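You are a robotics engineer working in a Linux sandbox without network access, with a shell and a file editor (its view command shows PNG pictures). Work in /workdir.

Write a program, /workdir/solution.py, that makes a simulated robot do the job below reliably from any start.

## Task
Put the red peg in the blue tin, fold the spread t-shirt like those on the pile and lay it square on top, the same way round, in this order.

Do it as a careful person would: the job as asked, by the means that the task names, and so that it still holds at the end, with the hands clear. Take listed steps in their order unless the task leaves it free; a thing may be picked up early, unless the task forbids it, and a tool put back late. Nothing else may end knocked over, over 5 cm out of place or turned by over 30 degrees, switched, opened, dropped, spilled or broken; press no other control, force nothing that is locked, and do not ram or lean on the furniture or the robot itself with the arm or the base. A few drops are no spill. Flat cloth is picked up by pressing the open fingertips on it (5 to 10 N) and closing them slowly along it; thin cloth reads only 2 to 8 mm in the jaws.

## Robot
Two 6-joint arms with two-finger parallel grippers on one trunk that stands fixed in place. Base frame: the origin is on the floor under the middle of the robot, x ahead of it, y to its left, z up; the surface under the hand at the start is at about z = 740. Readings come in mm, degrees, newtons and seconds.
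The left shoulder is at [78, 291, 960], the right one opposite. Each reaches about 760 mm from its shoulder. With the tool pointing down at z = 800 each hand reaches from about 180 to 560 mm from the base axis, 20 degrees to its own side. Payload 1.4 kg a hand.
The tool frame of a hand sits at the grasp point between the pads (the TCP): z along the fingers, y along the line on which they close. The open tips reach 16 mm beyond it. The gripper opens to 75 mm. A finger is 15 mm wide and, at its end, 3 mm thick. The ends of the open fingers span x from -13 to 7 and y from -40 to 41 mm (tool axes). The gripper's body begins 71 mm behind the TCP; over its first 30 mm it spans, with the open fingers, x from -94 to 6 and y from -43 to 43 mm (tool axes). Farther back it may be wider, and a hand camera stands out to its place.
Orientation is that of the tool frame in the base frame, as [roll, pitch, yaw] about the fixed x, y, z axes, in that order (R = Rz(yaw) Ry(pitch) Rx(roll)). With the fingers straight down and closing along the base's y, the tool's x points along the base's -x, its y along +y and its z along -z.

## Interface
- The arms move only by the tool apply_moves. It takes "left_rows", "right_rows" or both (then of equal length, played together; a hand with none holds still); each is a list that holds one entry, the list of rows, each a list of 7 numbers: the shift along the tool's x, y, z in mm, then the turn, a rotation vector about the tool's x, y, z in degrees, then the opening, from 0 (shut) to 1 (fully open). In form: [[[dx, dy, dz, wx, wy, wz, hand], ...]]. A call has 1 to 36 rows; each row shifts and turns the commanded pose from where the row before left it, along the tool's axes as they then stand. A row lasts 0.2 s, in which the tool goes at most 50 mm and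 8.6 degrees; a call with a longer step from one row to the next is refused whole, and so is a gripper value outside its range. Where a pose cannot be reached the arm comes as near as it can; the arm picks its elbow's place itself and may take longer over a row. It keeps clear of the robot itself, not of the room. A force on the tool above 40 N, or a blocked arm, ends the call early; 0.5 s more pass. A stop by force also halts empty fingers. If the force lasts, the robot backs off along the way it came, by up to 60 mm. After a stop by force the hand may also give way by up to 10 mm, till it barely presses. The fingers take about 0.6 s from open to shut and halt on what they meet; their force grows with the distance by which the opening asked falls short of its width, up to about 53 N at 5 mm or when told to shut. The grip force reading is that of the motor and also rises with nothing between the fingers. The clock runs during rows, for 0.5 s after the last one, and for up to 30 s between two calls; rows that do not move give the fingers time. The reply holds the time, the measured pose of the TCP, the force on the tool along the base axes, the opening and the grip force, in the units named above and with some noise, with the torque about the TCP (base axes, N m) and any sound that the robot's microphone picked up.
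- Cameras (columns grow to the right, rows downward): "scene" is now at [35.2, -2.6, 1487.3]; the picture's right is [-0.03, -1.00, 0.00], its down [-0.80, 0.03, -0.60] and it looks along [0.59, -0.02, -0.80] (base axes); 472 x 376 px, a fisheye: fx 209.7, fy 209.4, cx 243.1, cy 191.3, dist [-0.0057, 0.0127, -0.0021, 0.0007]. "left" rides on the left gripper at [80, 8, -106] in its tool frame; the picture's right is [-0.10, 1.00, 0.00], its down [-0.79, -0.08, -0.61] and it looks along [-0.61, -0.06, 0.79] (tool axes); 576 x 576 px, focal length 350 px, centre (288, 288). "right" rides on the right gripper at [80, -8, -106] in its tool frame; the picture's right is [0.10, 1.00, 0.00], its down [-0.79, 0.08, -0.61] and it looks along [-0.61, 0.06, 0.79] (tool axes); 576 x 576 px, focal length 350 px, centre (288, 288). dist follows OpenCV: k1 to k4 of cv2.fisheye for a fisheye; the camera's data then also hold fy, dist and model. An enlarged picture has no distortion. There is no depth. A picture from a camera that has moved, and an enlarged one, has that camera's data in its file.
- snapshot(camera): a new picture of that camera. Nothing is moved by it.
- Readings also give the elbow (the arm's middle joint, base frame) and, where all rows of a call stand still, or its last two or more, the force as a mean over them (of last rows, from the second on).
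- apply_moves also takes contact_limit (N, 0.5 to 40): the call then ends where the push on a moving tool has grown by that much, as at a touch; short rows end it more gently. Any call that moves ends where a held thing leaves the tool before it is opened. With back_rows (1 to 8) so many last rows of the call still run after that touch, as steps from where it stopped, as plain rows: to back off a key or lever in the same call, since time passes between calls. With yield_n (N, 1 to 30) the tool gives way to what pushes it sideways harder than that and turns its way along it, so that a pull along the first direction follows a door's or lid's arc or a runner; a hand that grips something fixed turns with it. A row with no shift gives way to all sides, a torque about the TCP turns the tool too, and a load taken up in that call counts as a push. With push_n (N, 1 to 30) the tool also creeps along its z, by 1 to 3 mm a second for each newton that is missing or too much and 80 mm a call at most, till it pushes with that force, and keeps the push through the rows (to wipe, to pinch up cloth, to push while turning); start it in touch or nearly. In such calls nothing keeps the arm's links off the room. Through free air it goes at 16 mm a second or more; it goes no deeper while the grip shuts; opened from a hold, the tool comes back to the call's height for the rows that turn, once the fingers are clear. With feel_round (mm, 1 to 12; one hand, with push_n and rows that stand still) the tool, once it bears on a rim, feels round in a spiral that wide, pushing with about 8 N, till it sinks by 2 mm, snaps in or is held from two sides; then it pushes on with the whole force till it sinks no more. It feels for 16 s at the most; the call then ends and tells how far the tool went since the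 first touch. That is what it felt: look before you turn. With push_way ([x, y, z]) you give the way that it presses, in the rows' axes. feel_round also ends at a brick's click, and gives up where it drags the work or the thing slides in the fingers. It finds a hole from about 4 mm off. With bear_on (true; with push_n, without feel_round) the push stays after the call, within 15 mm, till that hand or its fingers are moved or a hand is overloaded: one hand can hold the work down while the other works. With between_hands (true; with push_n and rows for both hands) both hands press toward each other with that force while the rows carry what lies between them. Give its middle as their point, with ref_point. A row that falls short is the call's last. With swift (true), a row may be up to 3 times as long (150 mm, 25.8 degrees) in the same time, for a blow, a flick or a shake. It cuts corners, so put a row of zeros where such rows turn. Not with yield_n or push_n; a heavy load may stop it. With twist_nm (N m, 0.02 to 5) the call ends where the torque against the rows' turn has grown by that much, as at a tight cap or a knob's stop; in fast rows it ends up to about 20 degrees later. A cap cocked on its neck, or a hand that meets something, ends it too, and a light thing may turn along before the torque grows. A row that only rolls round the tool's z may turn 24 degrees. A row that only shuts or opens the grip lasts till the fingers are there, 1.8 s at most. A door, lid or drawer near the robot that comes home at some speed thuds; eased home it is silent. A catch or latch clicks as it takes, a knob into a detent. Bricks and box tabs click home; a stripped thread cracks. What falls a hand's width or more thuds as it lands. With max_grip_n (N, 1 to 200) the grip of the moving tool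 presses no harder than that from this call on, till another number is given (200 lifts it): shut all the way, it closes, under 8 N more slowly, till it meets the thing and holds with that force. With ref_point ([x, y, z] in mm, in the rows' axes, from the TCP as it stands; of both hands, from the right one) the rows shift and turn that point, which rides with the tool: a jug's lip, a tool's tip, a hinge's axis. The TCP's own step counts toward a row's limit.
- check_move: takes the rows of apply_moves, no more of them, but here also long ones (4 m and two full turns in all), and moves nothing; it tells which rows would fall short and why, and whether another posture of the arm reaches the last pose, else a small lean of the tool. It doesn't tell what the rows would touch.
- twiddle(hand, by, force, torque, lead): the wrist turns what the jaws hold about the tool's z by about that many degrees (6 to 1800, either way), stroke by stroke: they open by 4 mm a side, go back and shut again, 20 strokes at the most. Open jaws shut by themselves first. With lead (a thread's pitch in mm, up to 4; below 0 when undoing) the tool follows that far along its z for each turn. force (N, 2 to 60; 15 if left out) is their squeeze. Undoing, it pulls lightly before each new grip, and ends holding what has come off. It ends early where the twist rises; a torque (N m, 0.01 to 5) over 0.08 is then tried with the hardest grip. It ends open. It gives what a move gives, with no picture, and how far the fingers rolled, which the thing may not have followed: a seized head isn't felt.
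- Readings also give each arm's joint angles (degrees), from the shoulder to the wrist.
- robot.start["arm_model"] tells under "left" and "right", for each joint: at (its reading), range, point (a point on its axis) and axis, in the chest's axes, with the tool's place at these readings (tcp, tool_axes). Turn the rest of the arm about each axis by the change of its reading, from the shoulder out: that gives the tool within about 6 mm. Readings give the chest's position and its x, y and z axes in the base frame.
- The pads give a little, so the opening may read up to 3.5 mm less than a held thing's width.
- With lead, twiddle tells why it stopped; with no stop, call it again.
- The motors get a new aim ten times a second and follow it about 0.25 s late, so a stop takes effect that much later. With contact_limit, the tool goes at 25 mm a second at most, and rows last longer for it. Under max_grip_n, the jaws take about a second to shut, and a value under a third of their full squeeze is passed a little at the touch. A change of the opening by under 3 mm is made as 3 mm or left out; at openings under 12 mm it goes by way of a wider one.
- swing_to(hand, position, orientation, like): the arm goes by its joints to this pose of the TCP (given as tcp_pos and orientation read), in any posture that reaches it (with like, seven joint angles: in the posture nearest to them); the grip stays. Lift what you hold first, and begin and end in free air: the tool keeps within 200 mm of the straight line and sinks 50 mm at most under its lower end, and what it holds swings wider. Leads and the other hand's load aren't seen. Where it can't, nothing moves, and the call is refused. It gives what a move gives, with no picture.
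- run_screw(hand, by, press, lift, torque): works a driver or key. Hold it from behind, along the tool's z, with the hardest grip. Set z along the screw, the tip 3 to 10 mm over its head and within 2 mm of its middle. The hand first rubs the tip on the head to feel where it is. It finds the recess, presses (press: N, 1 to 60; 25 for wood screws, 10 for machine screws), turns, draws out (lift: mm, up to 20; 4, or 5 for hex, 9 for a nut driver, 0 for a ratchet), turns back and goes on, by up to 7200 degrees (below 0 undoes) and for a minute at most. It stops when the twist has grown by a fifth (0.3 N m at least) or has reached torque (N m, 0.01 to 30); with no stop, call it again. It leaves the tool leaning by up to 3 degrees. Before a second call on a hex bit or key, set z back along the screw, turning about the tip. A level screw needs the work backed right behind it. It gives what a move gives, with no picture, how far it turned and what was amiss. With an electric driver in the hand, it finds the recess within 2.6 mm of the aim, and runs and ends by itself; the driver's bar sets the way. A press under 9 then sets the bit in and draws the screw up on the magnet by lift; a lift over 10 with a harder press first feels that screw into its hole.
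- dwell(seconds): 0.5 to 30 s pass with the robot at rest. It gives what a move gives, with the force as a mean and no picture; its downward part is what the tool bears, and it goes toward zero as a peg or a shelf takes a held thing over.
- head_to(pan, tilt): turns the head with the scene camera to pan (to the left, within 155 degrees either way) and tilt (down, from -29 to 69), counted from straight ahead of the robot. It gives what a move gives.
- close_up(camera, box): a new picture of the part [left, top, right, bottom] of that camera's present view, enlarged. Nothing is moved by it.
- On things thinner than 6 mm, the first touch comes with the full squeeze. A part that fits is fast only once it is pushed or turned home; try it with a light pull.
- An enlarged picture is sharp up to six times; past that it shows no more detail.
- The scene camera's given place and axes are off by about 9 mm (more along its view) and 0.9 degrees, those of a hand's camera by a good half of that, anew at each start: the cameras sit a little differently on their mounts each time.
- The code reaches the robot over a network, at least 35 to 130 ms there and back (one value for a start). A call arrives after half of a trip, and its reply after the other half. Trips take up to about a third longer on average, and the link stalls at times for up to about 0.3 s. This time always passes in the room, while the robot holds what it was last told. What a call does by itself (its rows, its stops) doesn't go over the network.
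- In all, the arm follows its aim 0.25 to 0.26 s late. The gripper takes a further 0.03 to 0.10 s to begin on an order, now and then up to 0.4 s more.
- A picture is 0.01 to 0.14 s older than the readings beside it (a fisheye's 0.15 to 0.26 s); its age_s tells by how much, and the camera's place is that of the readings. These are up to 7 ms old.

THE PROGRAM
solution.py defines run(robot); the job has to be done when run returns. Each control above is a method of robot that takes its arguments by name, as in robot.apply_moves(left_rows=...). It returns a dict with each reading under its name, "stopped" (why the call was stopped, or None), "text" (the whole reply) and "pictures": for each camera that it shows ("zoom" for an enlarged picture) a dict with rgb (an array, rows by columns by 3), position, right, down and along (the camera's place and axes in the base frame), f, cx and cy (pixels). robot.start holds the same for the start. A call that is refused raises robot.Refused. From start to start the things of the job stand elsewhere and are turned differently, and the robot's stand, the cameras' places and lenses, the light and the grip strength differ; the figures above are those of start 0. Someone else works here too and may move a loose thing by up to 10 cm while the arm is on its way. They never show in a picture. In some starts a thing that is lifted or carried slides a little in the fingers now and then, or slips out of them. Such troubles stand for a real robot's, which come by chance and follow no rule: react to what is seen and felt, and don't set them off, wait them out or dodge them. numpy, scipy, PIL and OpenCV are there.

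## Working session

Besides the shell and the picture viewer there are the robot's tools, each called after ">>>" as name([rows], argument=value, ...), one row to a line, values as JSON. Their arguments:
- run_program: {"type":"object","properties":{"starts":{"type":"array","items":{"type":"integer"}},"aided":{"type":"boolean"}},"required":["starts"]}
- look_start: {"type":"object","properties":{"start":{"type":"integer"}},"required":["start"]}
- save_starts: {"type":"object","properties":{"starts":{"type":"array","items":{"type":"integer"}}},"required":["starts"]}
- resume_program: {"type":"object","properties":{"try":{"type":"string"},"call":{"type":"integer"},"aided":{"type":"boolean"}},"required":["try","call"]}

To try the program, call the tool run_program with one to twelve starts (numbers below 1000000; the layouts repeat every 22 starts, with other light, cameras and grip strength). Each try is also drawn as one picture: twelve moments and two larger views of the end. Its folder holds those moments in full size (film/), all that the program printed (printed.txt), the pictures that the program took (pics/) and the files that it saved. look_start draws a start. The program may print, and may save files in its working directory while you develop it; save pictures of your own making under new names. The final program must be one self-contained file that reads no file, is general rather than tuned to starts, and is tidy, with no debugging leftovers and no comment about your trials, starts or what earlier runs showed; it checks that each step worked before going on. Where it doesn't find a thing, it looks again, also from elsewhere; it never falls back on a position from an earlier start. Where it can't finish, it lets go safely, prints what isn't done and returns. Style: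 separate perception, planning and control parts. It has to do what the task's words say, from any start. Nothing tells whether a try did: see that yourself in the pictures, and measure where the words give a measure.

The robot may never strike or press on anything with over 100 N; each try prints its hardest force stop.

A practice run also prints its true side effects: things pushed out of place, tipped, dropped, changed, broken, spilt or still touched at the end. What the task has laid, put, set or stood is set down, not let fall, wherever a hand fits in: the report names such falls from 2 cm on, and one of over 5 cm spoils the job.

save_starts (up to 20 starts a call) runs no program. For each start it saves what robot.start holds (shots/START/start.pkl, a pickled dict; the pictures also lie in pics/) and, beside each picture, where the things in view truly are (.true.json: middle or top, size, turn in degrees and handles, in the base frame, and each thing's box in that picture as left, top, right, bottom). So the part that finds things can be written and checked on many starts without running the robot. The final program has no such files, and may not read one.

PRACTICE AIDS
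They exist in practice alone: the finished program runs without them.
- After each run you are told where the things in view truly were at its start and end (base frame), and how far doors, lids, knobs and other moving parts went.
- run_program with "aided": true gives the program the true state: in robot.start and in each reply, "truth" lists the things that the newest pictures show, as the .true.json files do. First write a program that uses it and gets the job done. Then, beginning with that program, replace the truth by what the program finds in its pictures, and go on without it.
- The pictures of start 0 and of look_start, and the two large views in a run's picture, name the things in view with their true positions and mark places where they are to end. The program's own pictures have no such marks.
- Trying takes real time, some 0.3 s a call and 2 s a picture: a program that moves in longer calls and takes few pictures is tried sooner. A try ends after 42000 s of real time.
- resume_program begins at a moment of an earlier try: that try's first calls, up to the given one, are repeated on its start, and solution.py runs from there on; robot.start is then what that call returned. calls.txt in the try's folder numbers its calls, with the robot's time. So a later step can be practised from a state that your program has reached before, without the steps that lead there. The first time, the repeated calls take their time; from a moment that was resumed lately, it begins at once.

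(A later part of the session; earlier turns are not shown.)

View /workdir/view/m.png

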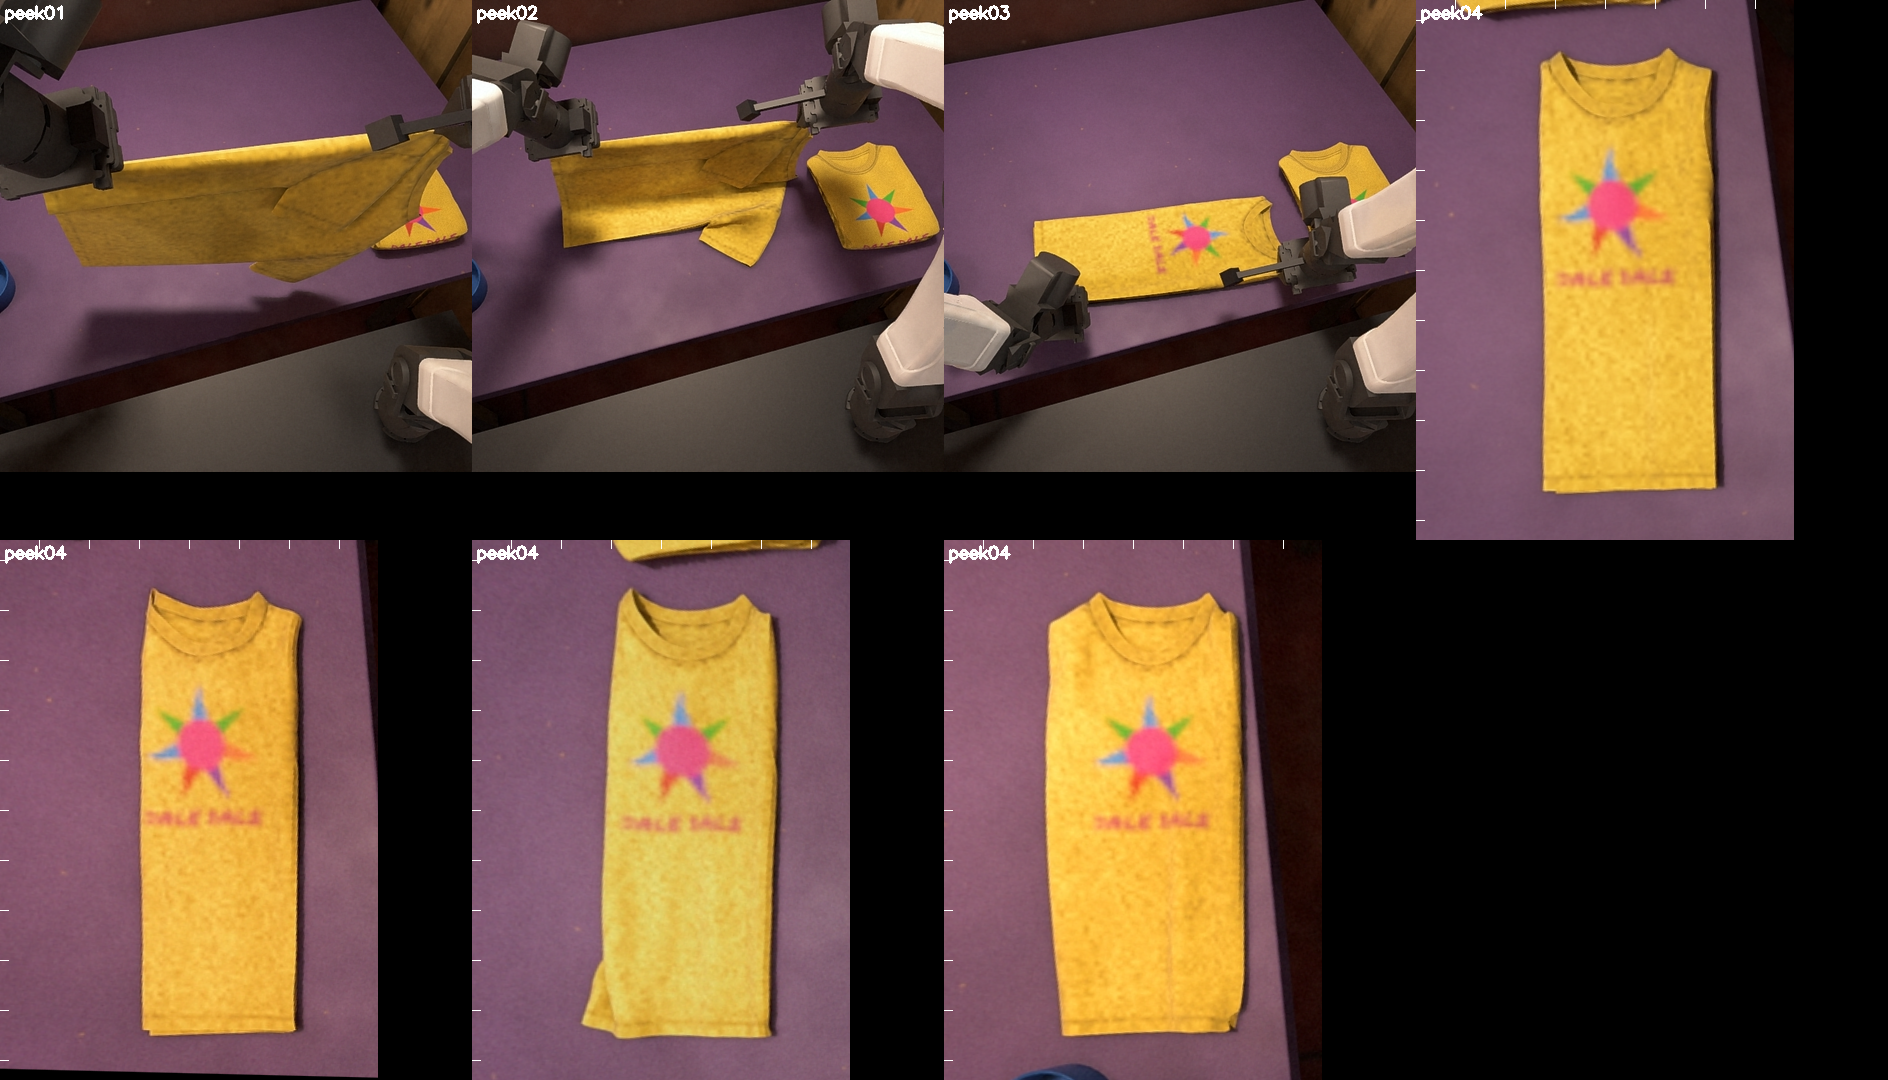

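```bash
cd /workdir; ls; ls dev dev/src; wc -l dev/src/*; cat solution.py; cat dev/harness.py
```

```text
dev
pics
runs
shots
solution.py
start0
view
dev:
__pycache__
cal1.pkl
cal1.py
cal2.pkl
cal2.py
cal3.pkl
cal3.py
cal4.pkl
dry.py
fake.py
harness.py
lib.py
mont.py
show.py
src

dev/src:
10_base.py
20_perception.py
30_planning.py
40_control.py
50_job.py
  216 dev/src/10_base.py
  324 dev/src/20_perception.py
  264 dev/src/30_planning.py
  195 dev/src/40_control.py
  145 dev/src/50_job.py
 1144 total
import sys; sys.path.insert(0,'/workdir/dev')
from harness import *
V={132:{},133:dict(TURN_BACK=37),134:dict(TURN_BACK=7),135:dict(OPENING=50),143:dict(OPENING=26),141:dict(STRETCH=22),149:dict(OVERRUN=30,DRAG=0),150:dict(STEP=32)}
def run(robot):
    m=load()
    for k,v in V.get(start_number(),{}).items(): setattr(m.SideFold,k,v)
    steps(m,robot,['get_ready','peg_to_tin','turn_shirt','fold_sides'])
"""development wrapper: loads src/*.py, logs to a file, keeps checkpoints"""
import glob,os,pickle,time,sys,types,traceback,numpy as np,cv2
np.set_printoptions(precision=1,suppress=True,linewidth=220,legacy='1.25')
def load():
    m=types.ModuleType('prog');sys.modules['prog']=m
    src=''.join(open(f).read() for f in sorted(glob.glob('/workdir/dev/src/*.py')))
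    exec(compile(src,'prog','exec'),m.__dict__);m.T0=time.time();m.JOB=None;m.REC=[];m.NP=0
    import linecache;linecache.cache['prog']=(len(src),None,src.splitlines(True),'prog')
    def fmt(a):
        if isinstance(a,dict): return '{'+' '.join(f'{k[0]}:{fmt(v)}' for k,v in a.items())+'}'
        if isinstance(a,(tuple,list)): return '('+' '.join(fmt(v) for v in a)+')'
        if isinstance(a,(float,np.floating)): return '%.2f'%a if abs(a)<3 else '%.1f'%a
        return str(a)
    def note(*a):
        with open('log.txt','a') as f: f.write('t=%s w=%.0f '%(m.JOB.rig.reading['clock'] if m.JOB else '',time.time()-m.T0)+' '.join(fmt(v) for v in a)+'\n')
    def peek(job,frame,flat=False,size=270):
        if getattr(m,'DRY',0): return
        u,v=np.meshgrid([-size,size],[-size*.6,size*.6]);P=frame.point(u.ravel(),v.ravel())
        if not flat: P=np.r_[P,frame.point(np.array([-size,size]),np.zeros(2),1050)]
        view=job.eyes.scene(P,0);m.NP+=1;rgb=m.LAST
        if flat:
            U,V=np.meshgrid(np.arange(size,-size,-1.),np.arange(size*.7,-size*.7,-1.),indexing='ij')
            uv=np.float32(view.pixels(frame.point(U,V,748.))-.5);rgb=cv2.remap(rgb,uv[...,0],uv[...,1],cv2.INTER_LINEAR)
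            for k in range(-5,6):
                a=int(size+k*50);b=int(size*.7+k*50);cv2.line(rgb,(0,a),(8,a),(255,255,255));cv2.line(rgb,(b,0),(b,8),(255,255,255))
        cv2.imwrite('peek%02d.png'%m.NP,rgb[...,::-1])
    init=m.View.__init__
    def keep(self,pic): m.LAST=pic['rgb'];init(self,pic)
    m.View.__init__=keep
    m.note=note;m.peek=peek;m.record=lambda *a:(m.REC.append(a),pickle.dump(m.REC,open('rec.pkl','wb')))
    return m
def key(r): return (r['clock'],tuple(r['left_tcp_pos']),tuple(r['right_tcp_pos']))
def save(m,job,name):
    job.rig.call('dwell',seconds=.5)
    r=job.rig.robot;job.rig.robot=None;rd=job.rig.reading;job.rig.reading={k:v for k,v in rd.items() if k!='pictures'}
    pickle.dump(job,open(f'ck_{name}_{rd["clock"]}.pkl','wb'));job.rig.robot=r;m.note('checkpoint',name)
def begin(m,robot):
    if robot.start['clock']<.5: m.JOB=m.Job(robot);return m.JOB,None
    best=None
    for f in glob.glob('/workdir/runs/*/ck_*.pkl'):
        if abs(float(f.split('_')[-1][:-4])-robot.start['clock'])>1.5: continue
        j=pickle.load(open(f,'rb'));d=sum(np.abs(np.subtract(j.rig.reading[h+'_joint angles'],robot.start[h+'_joint angles'])).sum() for h in m.HANDS)+abs(j.rig.reading['clock']-robot.start['clock'])
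        if best is None or d<best[0]: best=(d,j,f)
    d,j,f=best;j.rig.robot=robot;j.rig.reading=robot.start;m.JOB=j;m.note('resumed',f,d)
    return j,f.split('_')[-2]
def steps(m,robot,names):
    job,done=begin(m,robot)
    try:
        for n in names[[x.replace('_','') for x in names].index(done)+1 if done else 0:]:
            getattr(job,n)();save(m,job,n.replace('_',''))
    except Exception as e:
        m.note(traceback.format_exc());print('FAILED',repr(e)[:300])
def start_number():
    import re;return int(re.search(r'start(\d+)',os.getcwd()).group(1))
```

```bash
cd /workdir; cat dev/src/10_base.py dev/src/20_perception.py
```

```text
"""Put the red peg in the blue tin, fold the t-shirt and lay it on the pile.

Lengths are in mm and angles in degrees, in the base frame. A hand's pose is the
place of its fingertips and the orientation of its tool frame.
"""
from collections import namedtuple

import cv2
import numpy as np
from scipy.ndimage import gaussian_filter1d
from scipy.optimize import least_squares
from scipy.spatial import cKDTree
from scipy.spatial.transform import Rotation

HANDS = ("left", "right")
TABLE_Z = 740.0
CLOTH_Z = TABLE_Z + 2.5
FULL_OPENING = 75.0
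FINGERTIPS = np.array([3.0, 0.0, 16.0])     # in the tool frame
UP = np.array([0.0, 0.0, 1.0])

Pose = namedtuple("Pose", "tip axes")       # one pose, or a path of stacked poses


class Trouble(Exception):
    """A step cannot be carried out."""


# ======================================================================
# Geometry and kinematics
# ======================================================================

def turn(vector):
    """Rotation matrices of rotation vectors given in degrees."""
    vector = np.asarray(vector, float)
    flat = Rotation.from_rotvec(vector.reshape(-1, 3), degrees=True).as_matrix()
    return flat.reshape(vector.shape + (3,))


def turn_vector(matrix):
    return Rotation.from_matrix(matrix).as_rotvec(degrees=True)


def apply(matrix, vector):
    return np.einsum("...ij,...j->...i", matrix, vector)


def inverse(matrix):
    return np.swapaxes(matrix, -1, -2)


def dot(a, b):
    return np.sum(a * b, -1)


def norm(vector):
    return np.linalg.norm(vector, axis=-1)


def unit(vector):
    return vector / np.maximum(norm(vector), 1e-9)[..., None]


def wrap(angle):
    return (angle + 180) % 360 - 180


def heading_of(vector):
    return np.degrees(np.arctan2(vector[..., 1], vector[..., 0]))


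def toward(heading):
    """Level unit vectors of these headings."""
    angle = np.radians(heading)
    return np.stack([np.cos(angle), np.sin(angle), 0 * angle], -1)


def at_height(points, z):
    points = np.asarray(points, float)[..., :2]
    return np.concatenate([points, np.broadcast_to(z, points.shape[:-1])[..., None]], -1)


def nearest_rotation(matrix):
    left, _, right = np.linalg.svd(matrix)
    return left @ right


def hand_axes(yaw, pitch=0.0, roll=0.0):
    """Fingers down, closing across the heading yaw, then leaned.

    Pitch swings the fingers toward that heading and keeps both tips level;
    roll swings them to the left of it.
    """
    yaw, pitch, roll = (np.asarray(a, float)[..., None] for a in (yaw, pitch, roll))
    return (turn(yaw * UP) @ turn(roll * [1, 0, 0]) @ turn(pitch * [0, -1, 0])
            @ np.diag([-1.0, 1.0, -1.0]))


def resample(points, step):
    """Evenly spaced rows along a polyline; the first three columns give its length."""
    points = np.asarray(points, float)
    along = np.r_[0, np.cumsum(norm(np.diff(points[:, :3], axis=0)))]
    marks = np.linspace(0, along[-1], int(np.ceil(along[-1] / step)) + 1)
    return np.stack([np.interp(marks, along, column) for column in points.T], 1)


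class Frame(namedtuple("Frame", "origin heading")):
    """A level frame: u runs along the heading and v to the left of it."""

    def point(self, u, v, z=CLOTH_Z):
        u, v = np.asarray(u, float)[..., None], np.asarray(v, float)[..., None]
        flat = (np.asarray(self.origin)[..., :2] + u * toward(self.heading)[..., :2]
                + v * toward(self.heading + 90)[..., :2])
        return at_height(flat, z)

    def local(self, points):
        offset = np.asarray(points)[..., :2] - np.asarray(self.origin)[:2]
        return np.stack([offset @ toward(self.heading + a)[:2] for a in (0, 90)], -1)

    def moved(self, u=0.0, v=0.0, by=0.0):
        return Frame(self.point(u, v)[..., :2], self.heading + by)


class Arm:
    """Kinematics of one arm, and how its true joints differ from their readings."""

    USED = [0, 1, 3, 4, 5, 6]       # the readings of the joints that exist
    STRAIGHTEST_ELBOW = 36.0
    LINK_KG = (1.3, 1.0, 0.45, 1.0)

    def __init__(self, start, hand):
        model, chest = start["arm_model"][hand], np.array(start["chest position"])
        self.home = np.array(model["at"])[self.USED]
        self.limits = np.array(model["range"])[self.USED]
        self.limits[2, 0] = self.STRAIGHTEST_ELBOW
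        self.pivots = np.array(model["point"])[self.USED] + chest
        self.hinges = unit(np.array(model["axis"])[self.USED])
        self.axes = nearest_rotation(np.array(model["tool_axes"]).T)
        self.tip = np.array(model["tcp"]) + chest + self.axes @ FINGERTIPS
        self.wrist = self.pivots[5] + self.hinges[5] * dot(
            self.pivots[4] - self.pivots[5], self.hinges[5])
        self.offset = np.zeros(6)       # true angle less reading, without load
        self.sag = np.zeros(6)          # the same for each N m of load

    def chain(self, joints):
        """The hand's pose, and the pivot and axis of every joint."""
        rotation, shift = np.eye(3), np.zeros(joints.shape[:-1] + (3,))
        pivots, hinges = [], []
        for i, (pivot, hinge) in enumerate(zip(self.pivots, self.hinges)):
            pivots.append(apply(rotation, pivot) + shift)
            hinges.append(apply(rotation, hinge) + 0 * shift)
            rotation = rotation @ turn((joints[..., i, None] - self.home[i]) * hinge)
            shift = pivots[-1] - apply(rotation, pivot)
        pose = Pose(apply(rotation, self.tip) + shift, rotation @ self.axes)
        return pose, np.stack(pivots, -2), np.stack(hinges, -2)

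    def pose(self, joints):
        return self.chain(joints)[0]

    def solve(self, pose):
        """Elbow-up joint angles for a pose, and their least distance from a limit."""
        base, shoulder, elbow, knuckle = self.pivots[:4]
        whole = pose.axes @ self.axes.T
        wrist = pose.tip + apply(whole, self.wrist - self.tip)
        pointing = apply(whole, self.hinges[5])
        heading, home_heading = heading_of(wrist - base), heading_of(self.wrist - base)

        def planar(vector, facing=home_heading):
            return vector[..., 2] + 1j * dot(vector, toward(facing))

        upper, fore, last = (planar(b - a) for a, b in (
            (shoulder, elbow), (elbow, knuckle), (knuckle, self.wrist)))
        last_turn = np.angle(planar(pointing, heading) / planar(self.hinges[5]))
        span = (planar(wrist - base, heading) - last * np.exp(1j * last_turn)
                - planar(shoulder - base))
        cosine = (abs(span) ** 2 - abs(upper) ** 2 - abs(fore) ** 2) / (2 * abs(upper * fore))
        bent = abs(fore) * np.exp(1j * np.arccos(np.clip(cosine, -1, 1)))
        upper_now = span / (abs(upper) + bent)
        turns = np.degrees(np.stack(np.broadcast_arrays(
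            0, np.angle(upper_now / upper), np.angle(upper_now * bent / fore), last_turn), -1))
        across = toward(home_heading + 90)
        swivel = wrap(heading - home_heading)
        rest = inverse(turn(swivel[..., None] * UP) @ turn(turns[..., 3:] * across)) @ whole
        fifth, sixth = self.hinges[4:]
        side = np.cross(fifth, sixth)
        leaned = apply(rest, sixth)
        lean = np.degrees(np.arctan2(leaned @ side, leaned @ sixth))
        rolled = apply(inverse(turn(lean[..., None] * fifth)) @ rest, fifth)
        roll = np.degrees(np.arctan2(rolled @ np.cross(sixth, fifth), rolled @ fifth))
        joints = wrap(self.home + np.concatenate([
            swivel[..., None] * np.sign(self.hinges[0, 2]),
            np.diff(turns, axis=-1) * np.sign(self.hinges[1:4] @ across),
            lean[..., None], roll[..., None]], -1))
        margin = np.minimum(joints - self.limits[:, 0], self.limits[:, 1] - joints).min(-1)
        return joints, margin - 100 * np.maximum(abs(cosine) - 1, 0)

    def loads(self, joints):
        """Roughly the torque of the arm's own weight about each joint, in N m."""
        pose, pivots, hinges = self.chain(joints)
        places = ((pivots[..., 1, :] + pivots[..., 2, :]) / 2,
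                  (pivots[..., 2, :] + pivots[..., 3, :]) / 2,
                  pivots[..., 4, :], pivots[..., 5, :] + 40 * pose.axes[..., 2])
        torque = 0
        for place, kg, last in zip(places, self.LINK_KG, (1, 2, 3, 5)):
            lever = place[..., None, :] - pivots
            torque = torque + dot(np.cross(lever, -9.81e-3 * kg * UP), hinges) * (np.arange(6) <= last)
        return torque

    def error(self, joints):
        """True joint angles less their readings."""
        return self.offset + self.sag * self.loads(joints)

    def bearing(self, points):
        """Heading from the arm's base to these points."""
        return heading_of(np.asarray(points)[..., :2] - self.pivots[0, :2])


# ======================================================================
# Perception
# ======================================================================

def robust_fit(residuals, spread, scales):
    """Parameters that make the residuals small, whatever their outliers.

    Each parameter is held near zero by its spread; a residual counts as an
    outlier beyond the scale, which is stepped through from coarse to fine.
    """
    spread = np.asarray(spread, float)
    x, steps = np.zeros(len(spread)), np.eye(len(spread))
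    for scale in scales:
        misfit = residuals(x * spread)
        slope = np.stack([residuals((x + 0.01 * s) * spread) - misfit for s in steps], 1) / 0.01
        weight = 0.25 / (scale ** 2 + misfit ** 2)
        x -= np.linalg.solve(slope.T @ (slope * weight[:, None]) + steps,
                             slope.T @ (weight * misfit) + x)
    return x * spread


def meet_level(origin, rays, z):
    """Where rays from an origin meet the level z."""
    return origin + rays * ((z - origin[..., 2]) / np.minimum(rays[..., 2], -0.02))[..., None]


def grown(mask, size):
    return cv2.dilate(mask.astype(np.uint8), np.ones((size, size))) > 0


def shrunk(mask, size):
    return cv2.erode(mask.astype(np.uint8), np.ones((size, size))) > 0


def blobs(mask):
    """The borders of a mask's patches, in pixels, largest first."""
    found = cv2.findContours(mask.astype(np.uint8), cv2.RETR_EXTERNAL, cv2.CHAIN_APPROX_NONE)[0]
    found = sorted(found, key=cv2.contourArea, reverse=True)
    return [border[:, 0] + 0.5 for border in found if len(border) > 12]


def area_of(polygon):
    return cv2.contourArea(np.float32(polygon[:, :2]))


def centroid_of(polygon):
    moments = cv2.moments(np.float32(polygon[:, :2]))
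    return np.array([moments["m10"], moments["m01"]]) / moments["m00"]


class View:
    """An undistorted picture, sorted into colours, with its camera's place and axes."""

    def __init__(self, picture):
        self.origin = np.array(picture["position"], float)
        self.axes = nearest_rotation(np.c_[picture["right"], picture["down"], picture["along"]])
        self.focal, self.centre = picture["f"], np.array([picture["cx"], picture["cy"]])
        r, g, b = cv2.split(cv2.GaussianBlur(np.float32(picture["rgb"]), (0, 0), 1.0))
        self.brightness = g
        yellow_from = np.minimum(0.15 * (g + b + 20), 0.6 * (255 - b) + 4)
        self.cloth = (g - b > yellow_from) & (g > 0.5 * r) & (r > 35)
        self.table = (b - g > 0.02 * (g + b + 20)) & (r > 1.15 * g) & (b > 0.6 * r) & (r > 25)
        self.red = (r > 1.9 * g) & (r > 1.6 * b) & (r > 50) & (b > 0.55 * g)
        self.blue = (b > 1.25 * r) & (b > 1.1 * g) & (b > 20)

    def rays(self, pixels):
        """Directions in the camera's own axes."""
        return at_height((pixels - self.centre) / self.focal, 1.0)

    def on_level(self, pixels, z):
        return meet_level(self.origin, self.rays(pixels) @ self.axes.T, z)

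    def pixels(self, points):
        own = (points - self.origin) @ self.axes
        return self.centre + self.focal * own[..., :2] / np.maximum(own[..., 2:], 1.0)

    def covered_by(self, points):
        """Mask of the convex hull of these points."""
        mask = np.zeros(self.cloth.shape, np.uint8)
        hull = cv2.convexHull(np.int32(np.clip(self.pixels(points), -5000, 5000)))
        return cv2.fillConvexPoly(mask, hull, 1) > 0

    def cloth_edge(self, count=400):
        """Pixels where cloth borders on the bare table."""
        edge = self.cloth & ~shrunk(self.cloth, 3) & grown(shrunk(self.table, 3), 9)
        rows, columns = np.nonzero(edge & grown(shrunk(self.cloth, 7), 11))
        keep = np.linspace(0, len(rows) - 1, min(count, len(rows))).astype(int)
        return np.c_[columns[keep], rows[keep]] + 0.5


def fisheye_pixels(picture, points):
    own = (points - picture["position"]) @ np.c_[picture["right"], picture["down"], picture["along"]]
    angle = np.arctan2(norm(own[:, :2]), own[:, 2])
    angle *= 1 + sum(k * angle ** (2 * i + 2) for i, k in enumerate(picture["dist"]))
    return unit(own[:, :2]) * angle[:, None] * picture["f"] + [picture["cx"], picture["cy"]]


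class Outline:
    """A closed curve in a plane that tells how far points lie outside it."""

    def __init__(self, points):
        self.points = points[:, :2]
        tangent = np.roll(self.points, -2, 0) - np.roll(self.points, 2, 0)
        sense = np.sign(cv2.contourArea(np.float32(self.points), True))
        self.normals = unit(tangent[:, ::-1] * [1, -1]) * sense
        self.tree = cKDTree(self.points)

    def distance(self, points):
        offset = points[..., :2]
        nearest = self.tree.query(offset)[1]
        offset = offset - self.points[nearest]
        across = dot(offset, self.normals[nearest])
        return np.where(norm(offset) > 3, np.copysign(norm(offset), across), across)


def smoothed(border):
    return gaussian_filter1d(border, 1.2, axis=0, mode="wrap")


def find_table(view):
    """The corners of the table top, as far as it is in view."""
    patches = [b for b in blobs(shrunk(view.table, 5)) if area_of(b) > 600]
    if not patches:
        return None
    hull = cv2.convexHull(np.float32(np.concatenate(patches)))[:, 0]
    return view.on_level(hull, TABLE_Z)


def cloth_borders(view, table):
    """Borders of the patches of cloth on the table, in pixels, largest first."""
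    around = np.r_[table, table + 25 * UP, table - [25, 0, 0]]
    return blobs(grown(shrunk(view.cloth & view.covered_by(around), 3), 3))


class Shirt:
    """The spread shirt's shape in its own frame: u from the hem up, v to the left."""

    def __init__(self, border):
        middle = centroid_of(border)
        tree = cKDTree(border[:, :2])

        def lopsidedness(heading):
            frame = Frame(middle, heading)
            u, v = frame.local(border[::4]).T
            return np.mean(np.minimum(tree.query(frame.point(u, -v)[:, :2])[0], 30))

        heading = min(np.arange(-90, 90, 3.0), key=lopsidedness)
        heading = min(heading + np.arange(-3, 3, 0.25), key=lopsidedness)
        u, v = Frame(middle, heading).local(border).T
        frame = Frame(middle, wrap(heading + (180 if u[np.argmax(abs(v))] < 0 else 0)))
        self.frame = frame.moved(np.percentile(frame.local(border)[:, 0], 6))
        self.outline = Outline(self.frame.local(border))
        u, v = self.outline.points.T
        self.length, self.half_span = u.max(), np.ptp(v) / 2
        self.half_width = np.median(abs(v[(u > 0.1 * self.length) & (u < 0.4 * self.length)]))
        self.lopsided = lopsidedness(heading)

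    def shoulder(self, v):
        """How far up the shirt reaches, so far from its middle line."""
        near = abs(self.outline.points[:, 1] - v) < 4
        return np.mean(self.outline.points[near & (self.outline.points[:, 0] > self.length / 2), 0])

    def locate(self, edge, guess, near=None):
        """The frame in which seen edge points fit the shape, and the share that do.

        With near, only the part round that place (u, v) counts.
        """
        pivot = (self.length / 2, 0) if near is None else near
        if near is not None:
            edge = edge[norm(guess.local(edge) - near) < 130]

        def frame(x):
            return guess.moved(pivot[0] + x[0], pivot[1] + x[1], x[2]).moved(-pivot[0], -pivot[1])

        def misfit(x):
            return self.outline.distance(frame(x).local(edge))

        if len(edge) < 10:
            return guess, 0.0
        x = robust_fit(misfit, [30, 30, 8], (30, 30, 15, 15, 8, 4, 2, 2) if near is None else (8, 4, 2, 2))
        return frame(x), np.mean(abs(misfit(x)) < 4)


Block = namedtuple("Block", "frame length width height")    # the frame lies at its middle
Tin = namedtuple("Tin", "centre radius height")


def block_corners(block, base=TABLE_Z):
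    u, v, z = np.meshgrid([-0.5, 0.5], [-0.5, 0.5], [0, 1])
    return block.frame.point(u * block.length, v * block.width, base + z * block.height).reshape(-1, 3)


def tin_rims(tin):
    circle = at_height(tin.centre, 0) + tin.radius * toward(np.arange(0, 360, 7.5))
    return np.r_[at_height(circle, TABLE_Z), at_height(circle, TABLE_Z + tin.height)]


def fit_silhouette(sights, corners, spread):
    """Parameters of a convex solid whose silhouettes match the borders seen in views."""
    ways = toward(np.arange(0, 360, 7.5))[:, :2].T
    seen = []
    for view, border in sights:
        outermost = border[np.argmax(border @ ways, 0)]
        inside = np.all((outermost > 3) & (outermost < np.array(view.cloth.shape[::-1]) - 3), 1)
        size = norm(corners(np.zeros(len(spread))).mean(0) - view.origin) / view.focal
        seen.append((view, ways[:, inside], np.max(border @ ways[:, inside], 0), size))

    def misfit(x):
        points = corners(x)
        return 3 * np.concatenate([(np.max(view.pixels(points) @ way, 0) - reach) * size
                                   for view, way, reach, size in seen])

    return robust_fit(misfit, spread, (60, 30, 15, 10, 6, 4, 4, 4))


def fit_block(sights, guess, size_spread, base=TABLE_Z):
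    def block(x):
        return Block(guess.frame.moved(*x[:3]), *(np.array(guess[1:]) + x[3:]))

    return block(fit_silhouette(sights, lambda x: block_corners(block(x), base),
                                [20, 20, 15, *size_spread]))


def rough_block(points, height):
    """The smallest box round points on a level, its length the longer side."""
    middle, (length, width), heading = cv2.minAreaRect(np.float32(points[:, :2]))
    if width > length:
        length, width, heading = width, length, heading + 90
    return Block(Frame(np.array(middle), (heading + 90) % 180 - 90), length, width, height)


def find_peg(view, allowed, base=TABLE_Z):
    """The red peg, lying at this height within the mask allowed."""
    for border in blobs(shrunk(grown(view.red & allowed, 5), 5)):
        peg = rough_block(view.on_level(border, base + 8), 16.0)
        if 45 < peg.length < 110 and 8 < peg.width < 45:
            return fit_block([(view, border)], peg._replace(width=18.0), [8, 3, 1], base)
    return None


def find_tin(view, allowed, known=None):
    """The blue tin within the mask allowed; a known one lends its size."""
    parts = [b for b in blobs(grown(shrunk(view.blue & allowed, 3), 3))
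             if area_of(view.on_level(b, TABLE_Z + 25)) > 300]
    if not parts:
        return None
    border = np.concatenate(parts)
    centre, radius = cv2.minEnclosingCircle(np.float32(view.on_level(border, TABLE_Z + 25)[:, :2]))
    if not 30 < radius < 110:
        return None
    size, spread = (known[1:], [0.5, 0.5]) if known else ((0.85 * radius, 40.0), [15, 15])

    def tin(x):
        return Tin(centre + x[:2], *(size + x[2:]))

    return tin(fit_silhouette([(view, border)], lambda x: tin_rims(tin(x)), [30, 30, *spread]))


Shot = namedtuple("Shot", "joints origin axes view")    # the camera's place in the hand's frame


def fingertip_shift(shots, gap):
    """How far the hand's camera truly sits from its given place, by where the tips show."""
    image = np.max([shot.view.brightness for shot in shots], 0)
    origin, axes, view = np.mean([s.origin for s in shots], 0), shots[0].axes, shots[0].view
    equations, values = [np.eye(3) / 15], [np.zeros(3)]
    for side in (-1, 1):
        tip = np.array([3.0, side * (gap / 2 + 1.7), 0.0]) - origin
        own = tip @ axes
        left, top = np.int32(view.centre + view.focal * own[:2] / own[2]) - [35, 40]
        window = image[top:top + 85, left:left + 70]
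        dark, light = np.percentile(window[-15:], 10), np.percentile(window[:8], 10)
        if light < 1.6 * dark:
            return np.zeros(3)
        border = blobs(window < (dark + light) / 2)[0]
        end = border[border[:, 1] < border[:, 1].min() + 1.5].mean(0) + [left, top - 1]
        ray = unit(axes @ view.rays(end))
        equations.append(np.eye(3) - np.outer(ray, ray))
        values.append(equations[-1] @ tip)
    return np.linalg.lstsq(np.concatenate(equations), np.concatenate(values), rcond=None)[0]


def calibrate(arms, shots, shifts, scene, border):
    """Make the hands' views of the shirt's edge agree with its border in the scene view.

    Sets the arms' joint errors and returns the scene camera's error (shift, turn),
    each hand camera's turn about the fingertips and the misfit left.
    """
    scene_rays = scene.rays(border) @ scene.axes.T
    given = Outline(scene.on_level(border, CLOTH_Z))
    data = {}
    for hand in HANDS:
        rays, owners = [], []
        for i, shot in enumerate(shots[hand]):
            edge = shot.view.cloth_edge(110)
            edge = edge[abs(given.distance(shot.view.on_level(edge, CLOTH_Z))) < 55]
            rays.append(shot.view.rays(edge) @ shot.axes.T)
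            owners += [i] * len(edge)
        joints = np.array([shot.joints for shot in shots[hand]])
        origins = np.array([shot.origin for shot in shots[hand]]) + shifts[hand]
        data[hand] = joints, arms[hand].loads(joints), origins, np.concatenate(rays), owners

    def unpack(x):
        for hand, own in zip(HANDS, x[6:].reshape(2, -1)):
            arms[hand].offset, arms[hand].sag = own[:6], np.r_[0, own[6:10], 0]
            yield hand, turn(own[10:])

    def misfit(x):
        outline = Outline(meet_level(scene.origin + x[:3], scene_rays @ turn(x[3:6]).T, CLOTH_Z))
        parts = []
        for hand, mount in unpack(x):
            arm, (joints, loads, origins, rays, owners) = arms[hand], data[hand]
            pose = arm.pose(joints + arm.offset + arm.sag * loads)
            eye = (pose.tip + apply(pose.axes @ mount, origins))[owners]
            points = meet_level(eye, apply((pose.axes @ mount)[owners], rays), CLOTH_Z)
            blur = 0.5 + norm(points - eye) ** 2 / (eye[:, 2] - CLOTH_Z) / 600
            parts.append(outline.distance(points) / blur)
        return np.concatenate(parts)

    per_hand = [1, 1, 1, 2.5, 2.5, 2.5] + [0.12, 0.15, 0.8, 0.8] + [0.4] * 3
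    x = robust_fit(misfit, [6] * 3 + [0.6] * 3 + per_hand * 2, (20, 20, 10, 10, 5, 5, 3, 2, 2, 2))
    return x[:6], dict(unpack(x)), np.median(abs(misfit(x)))
```

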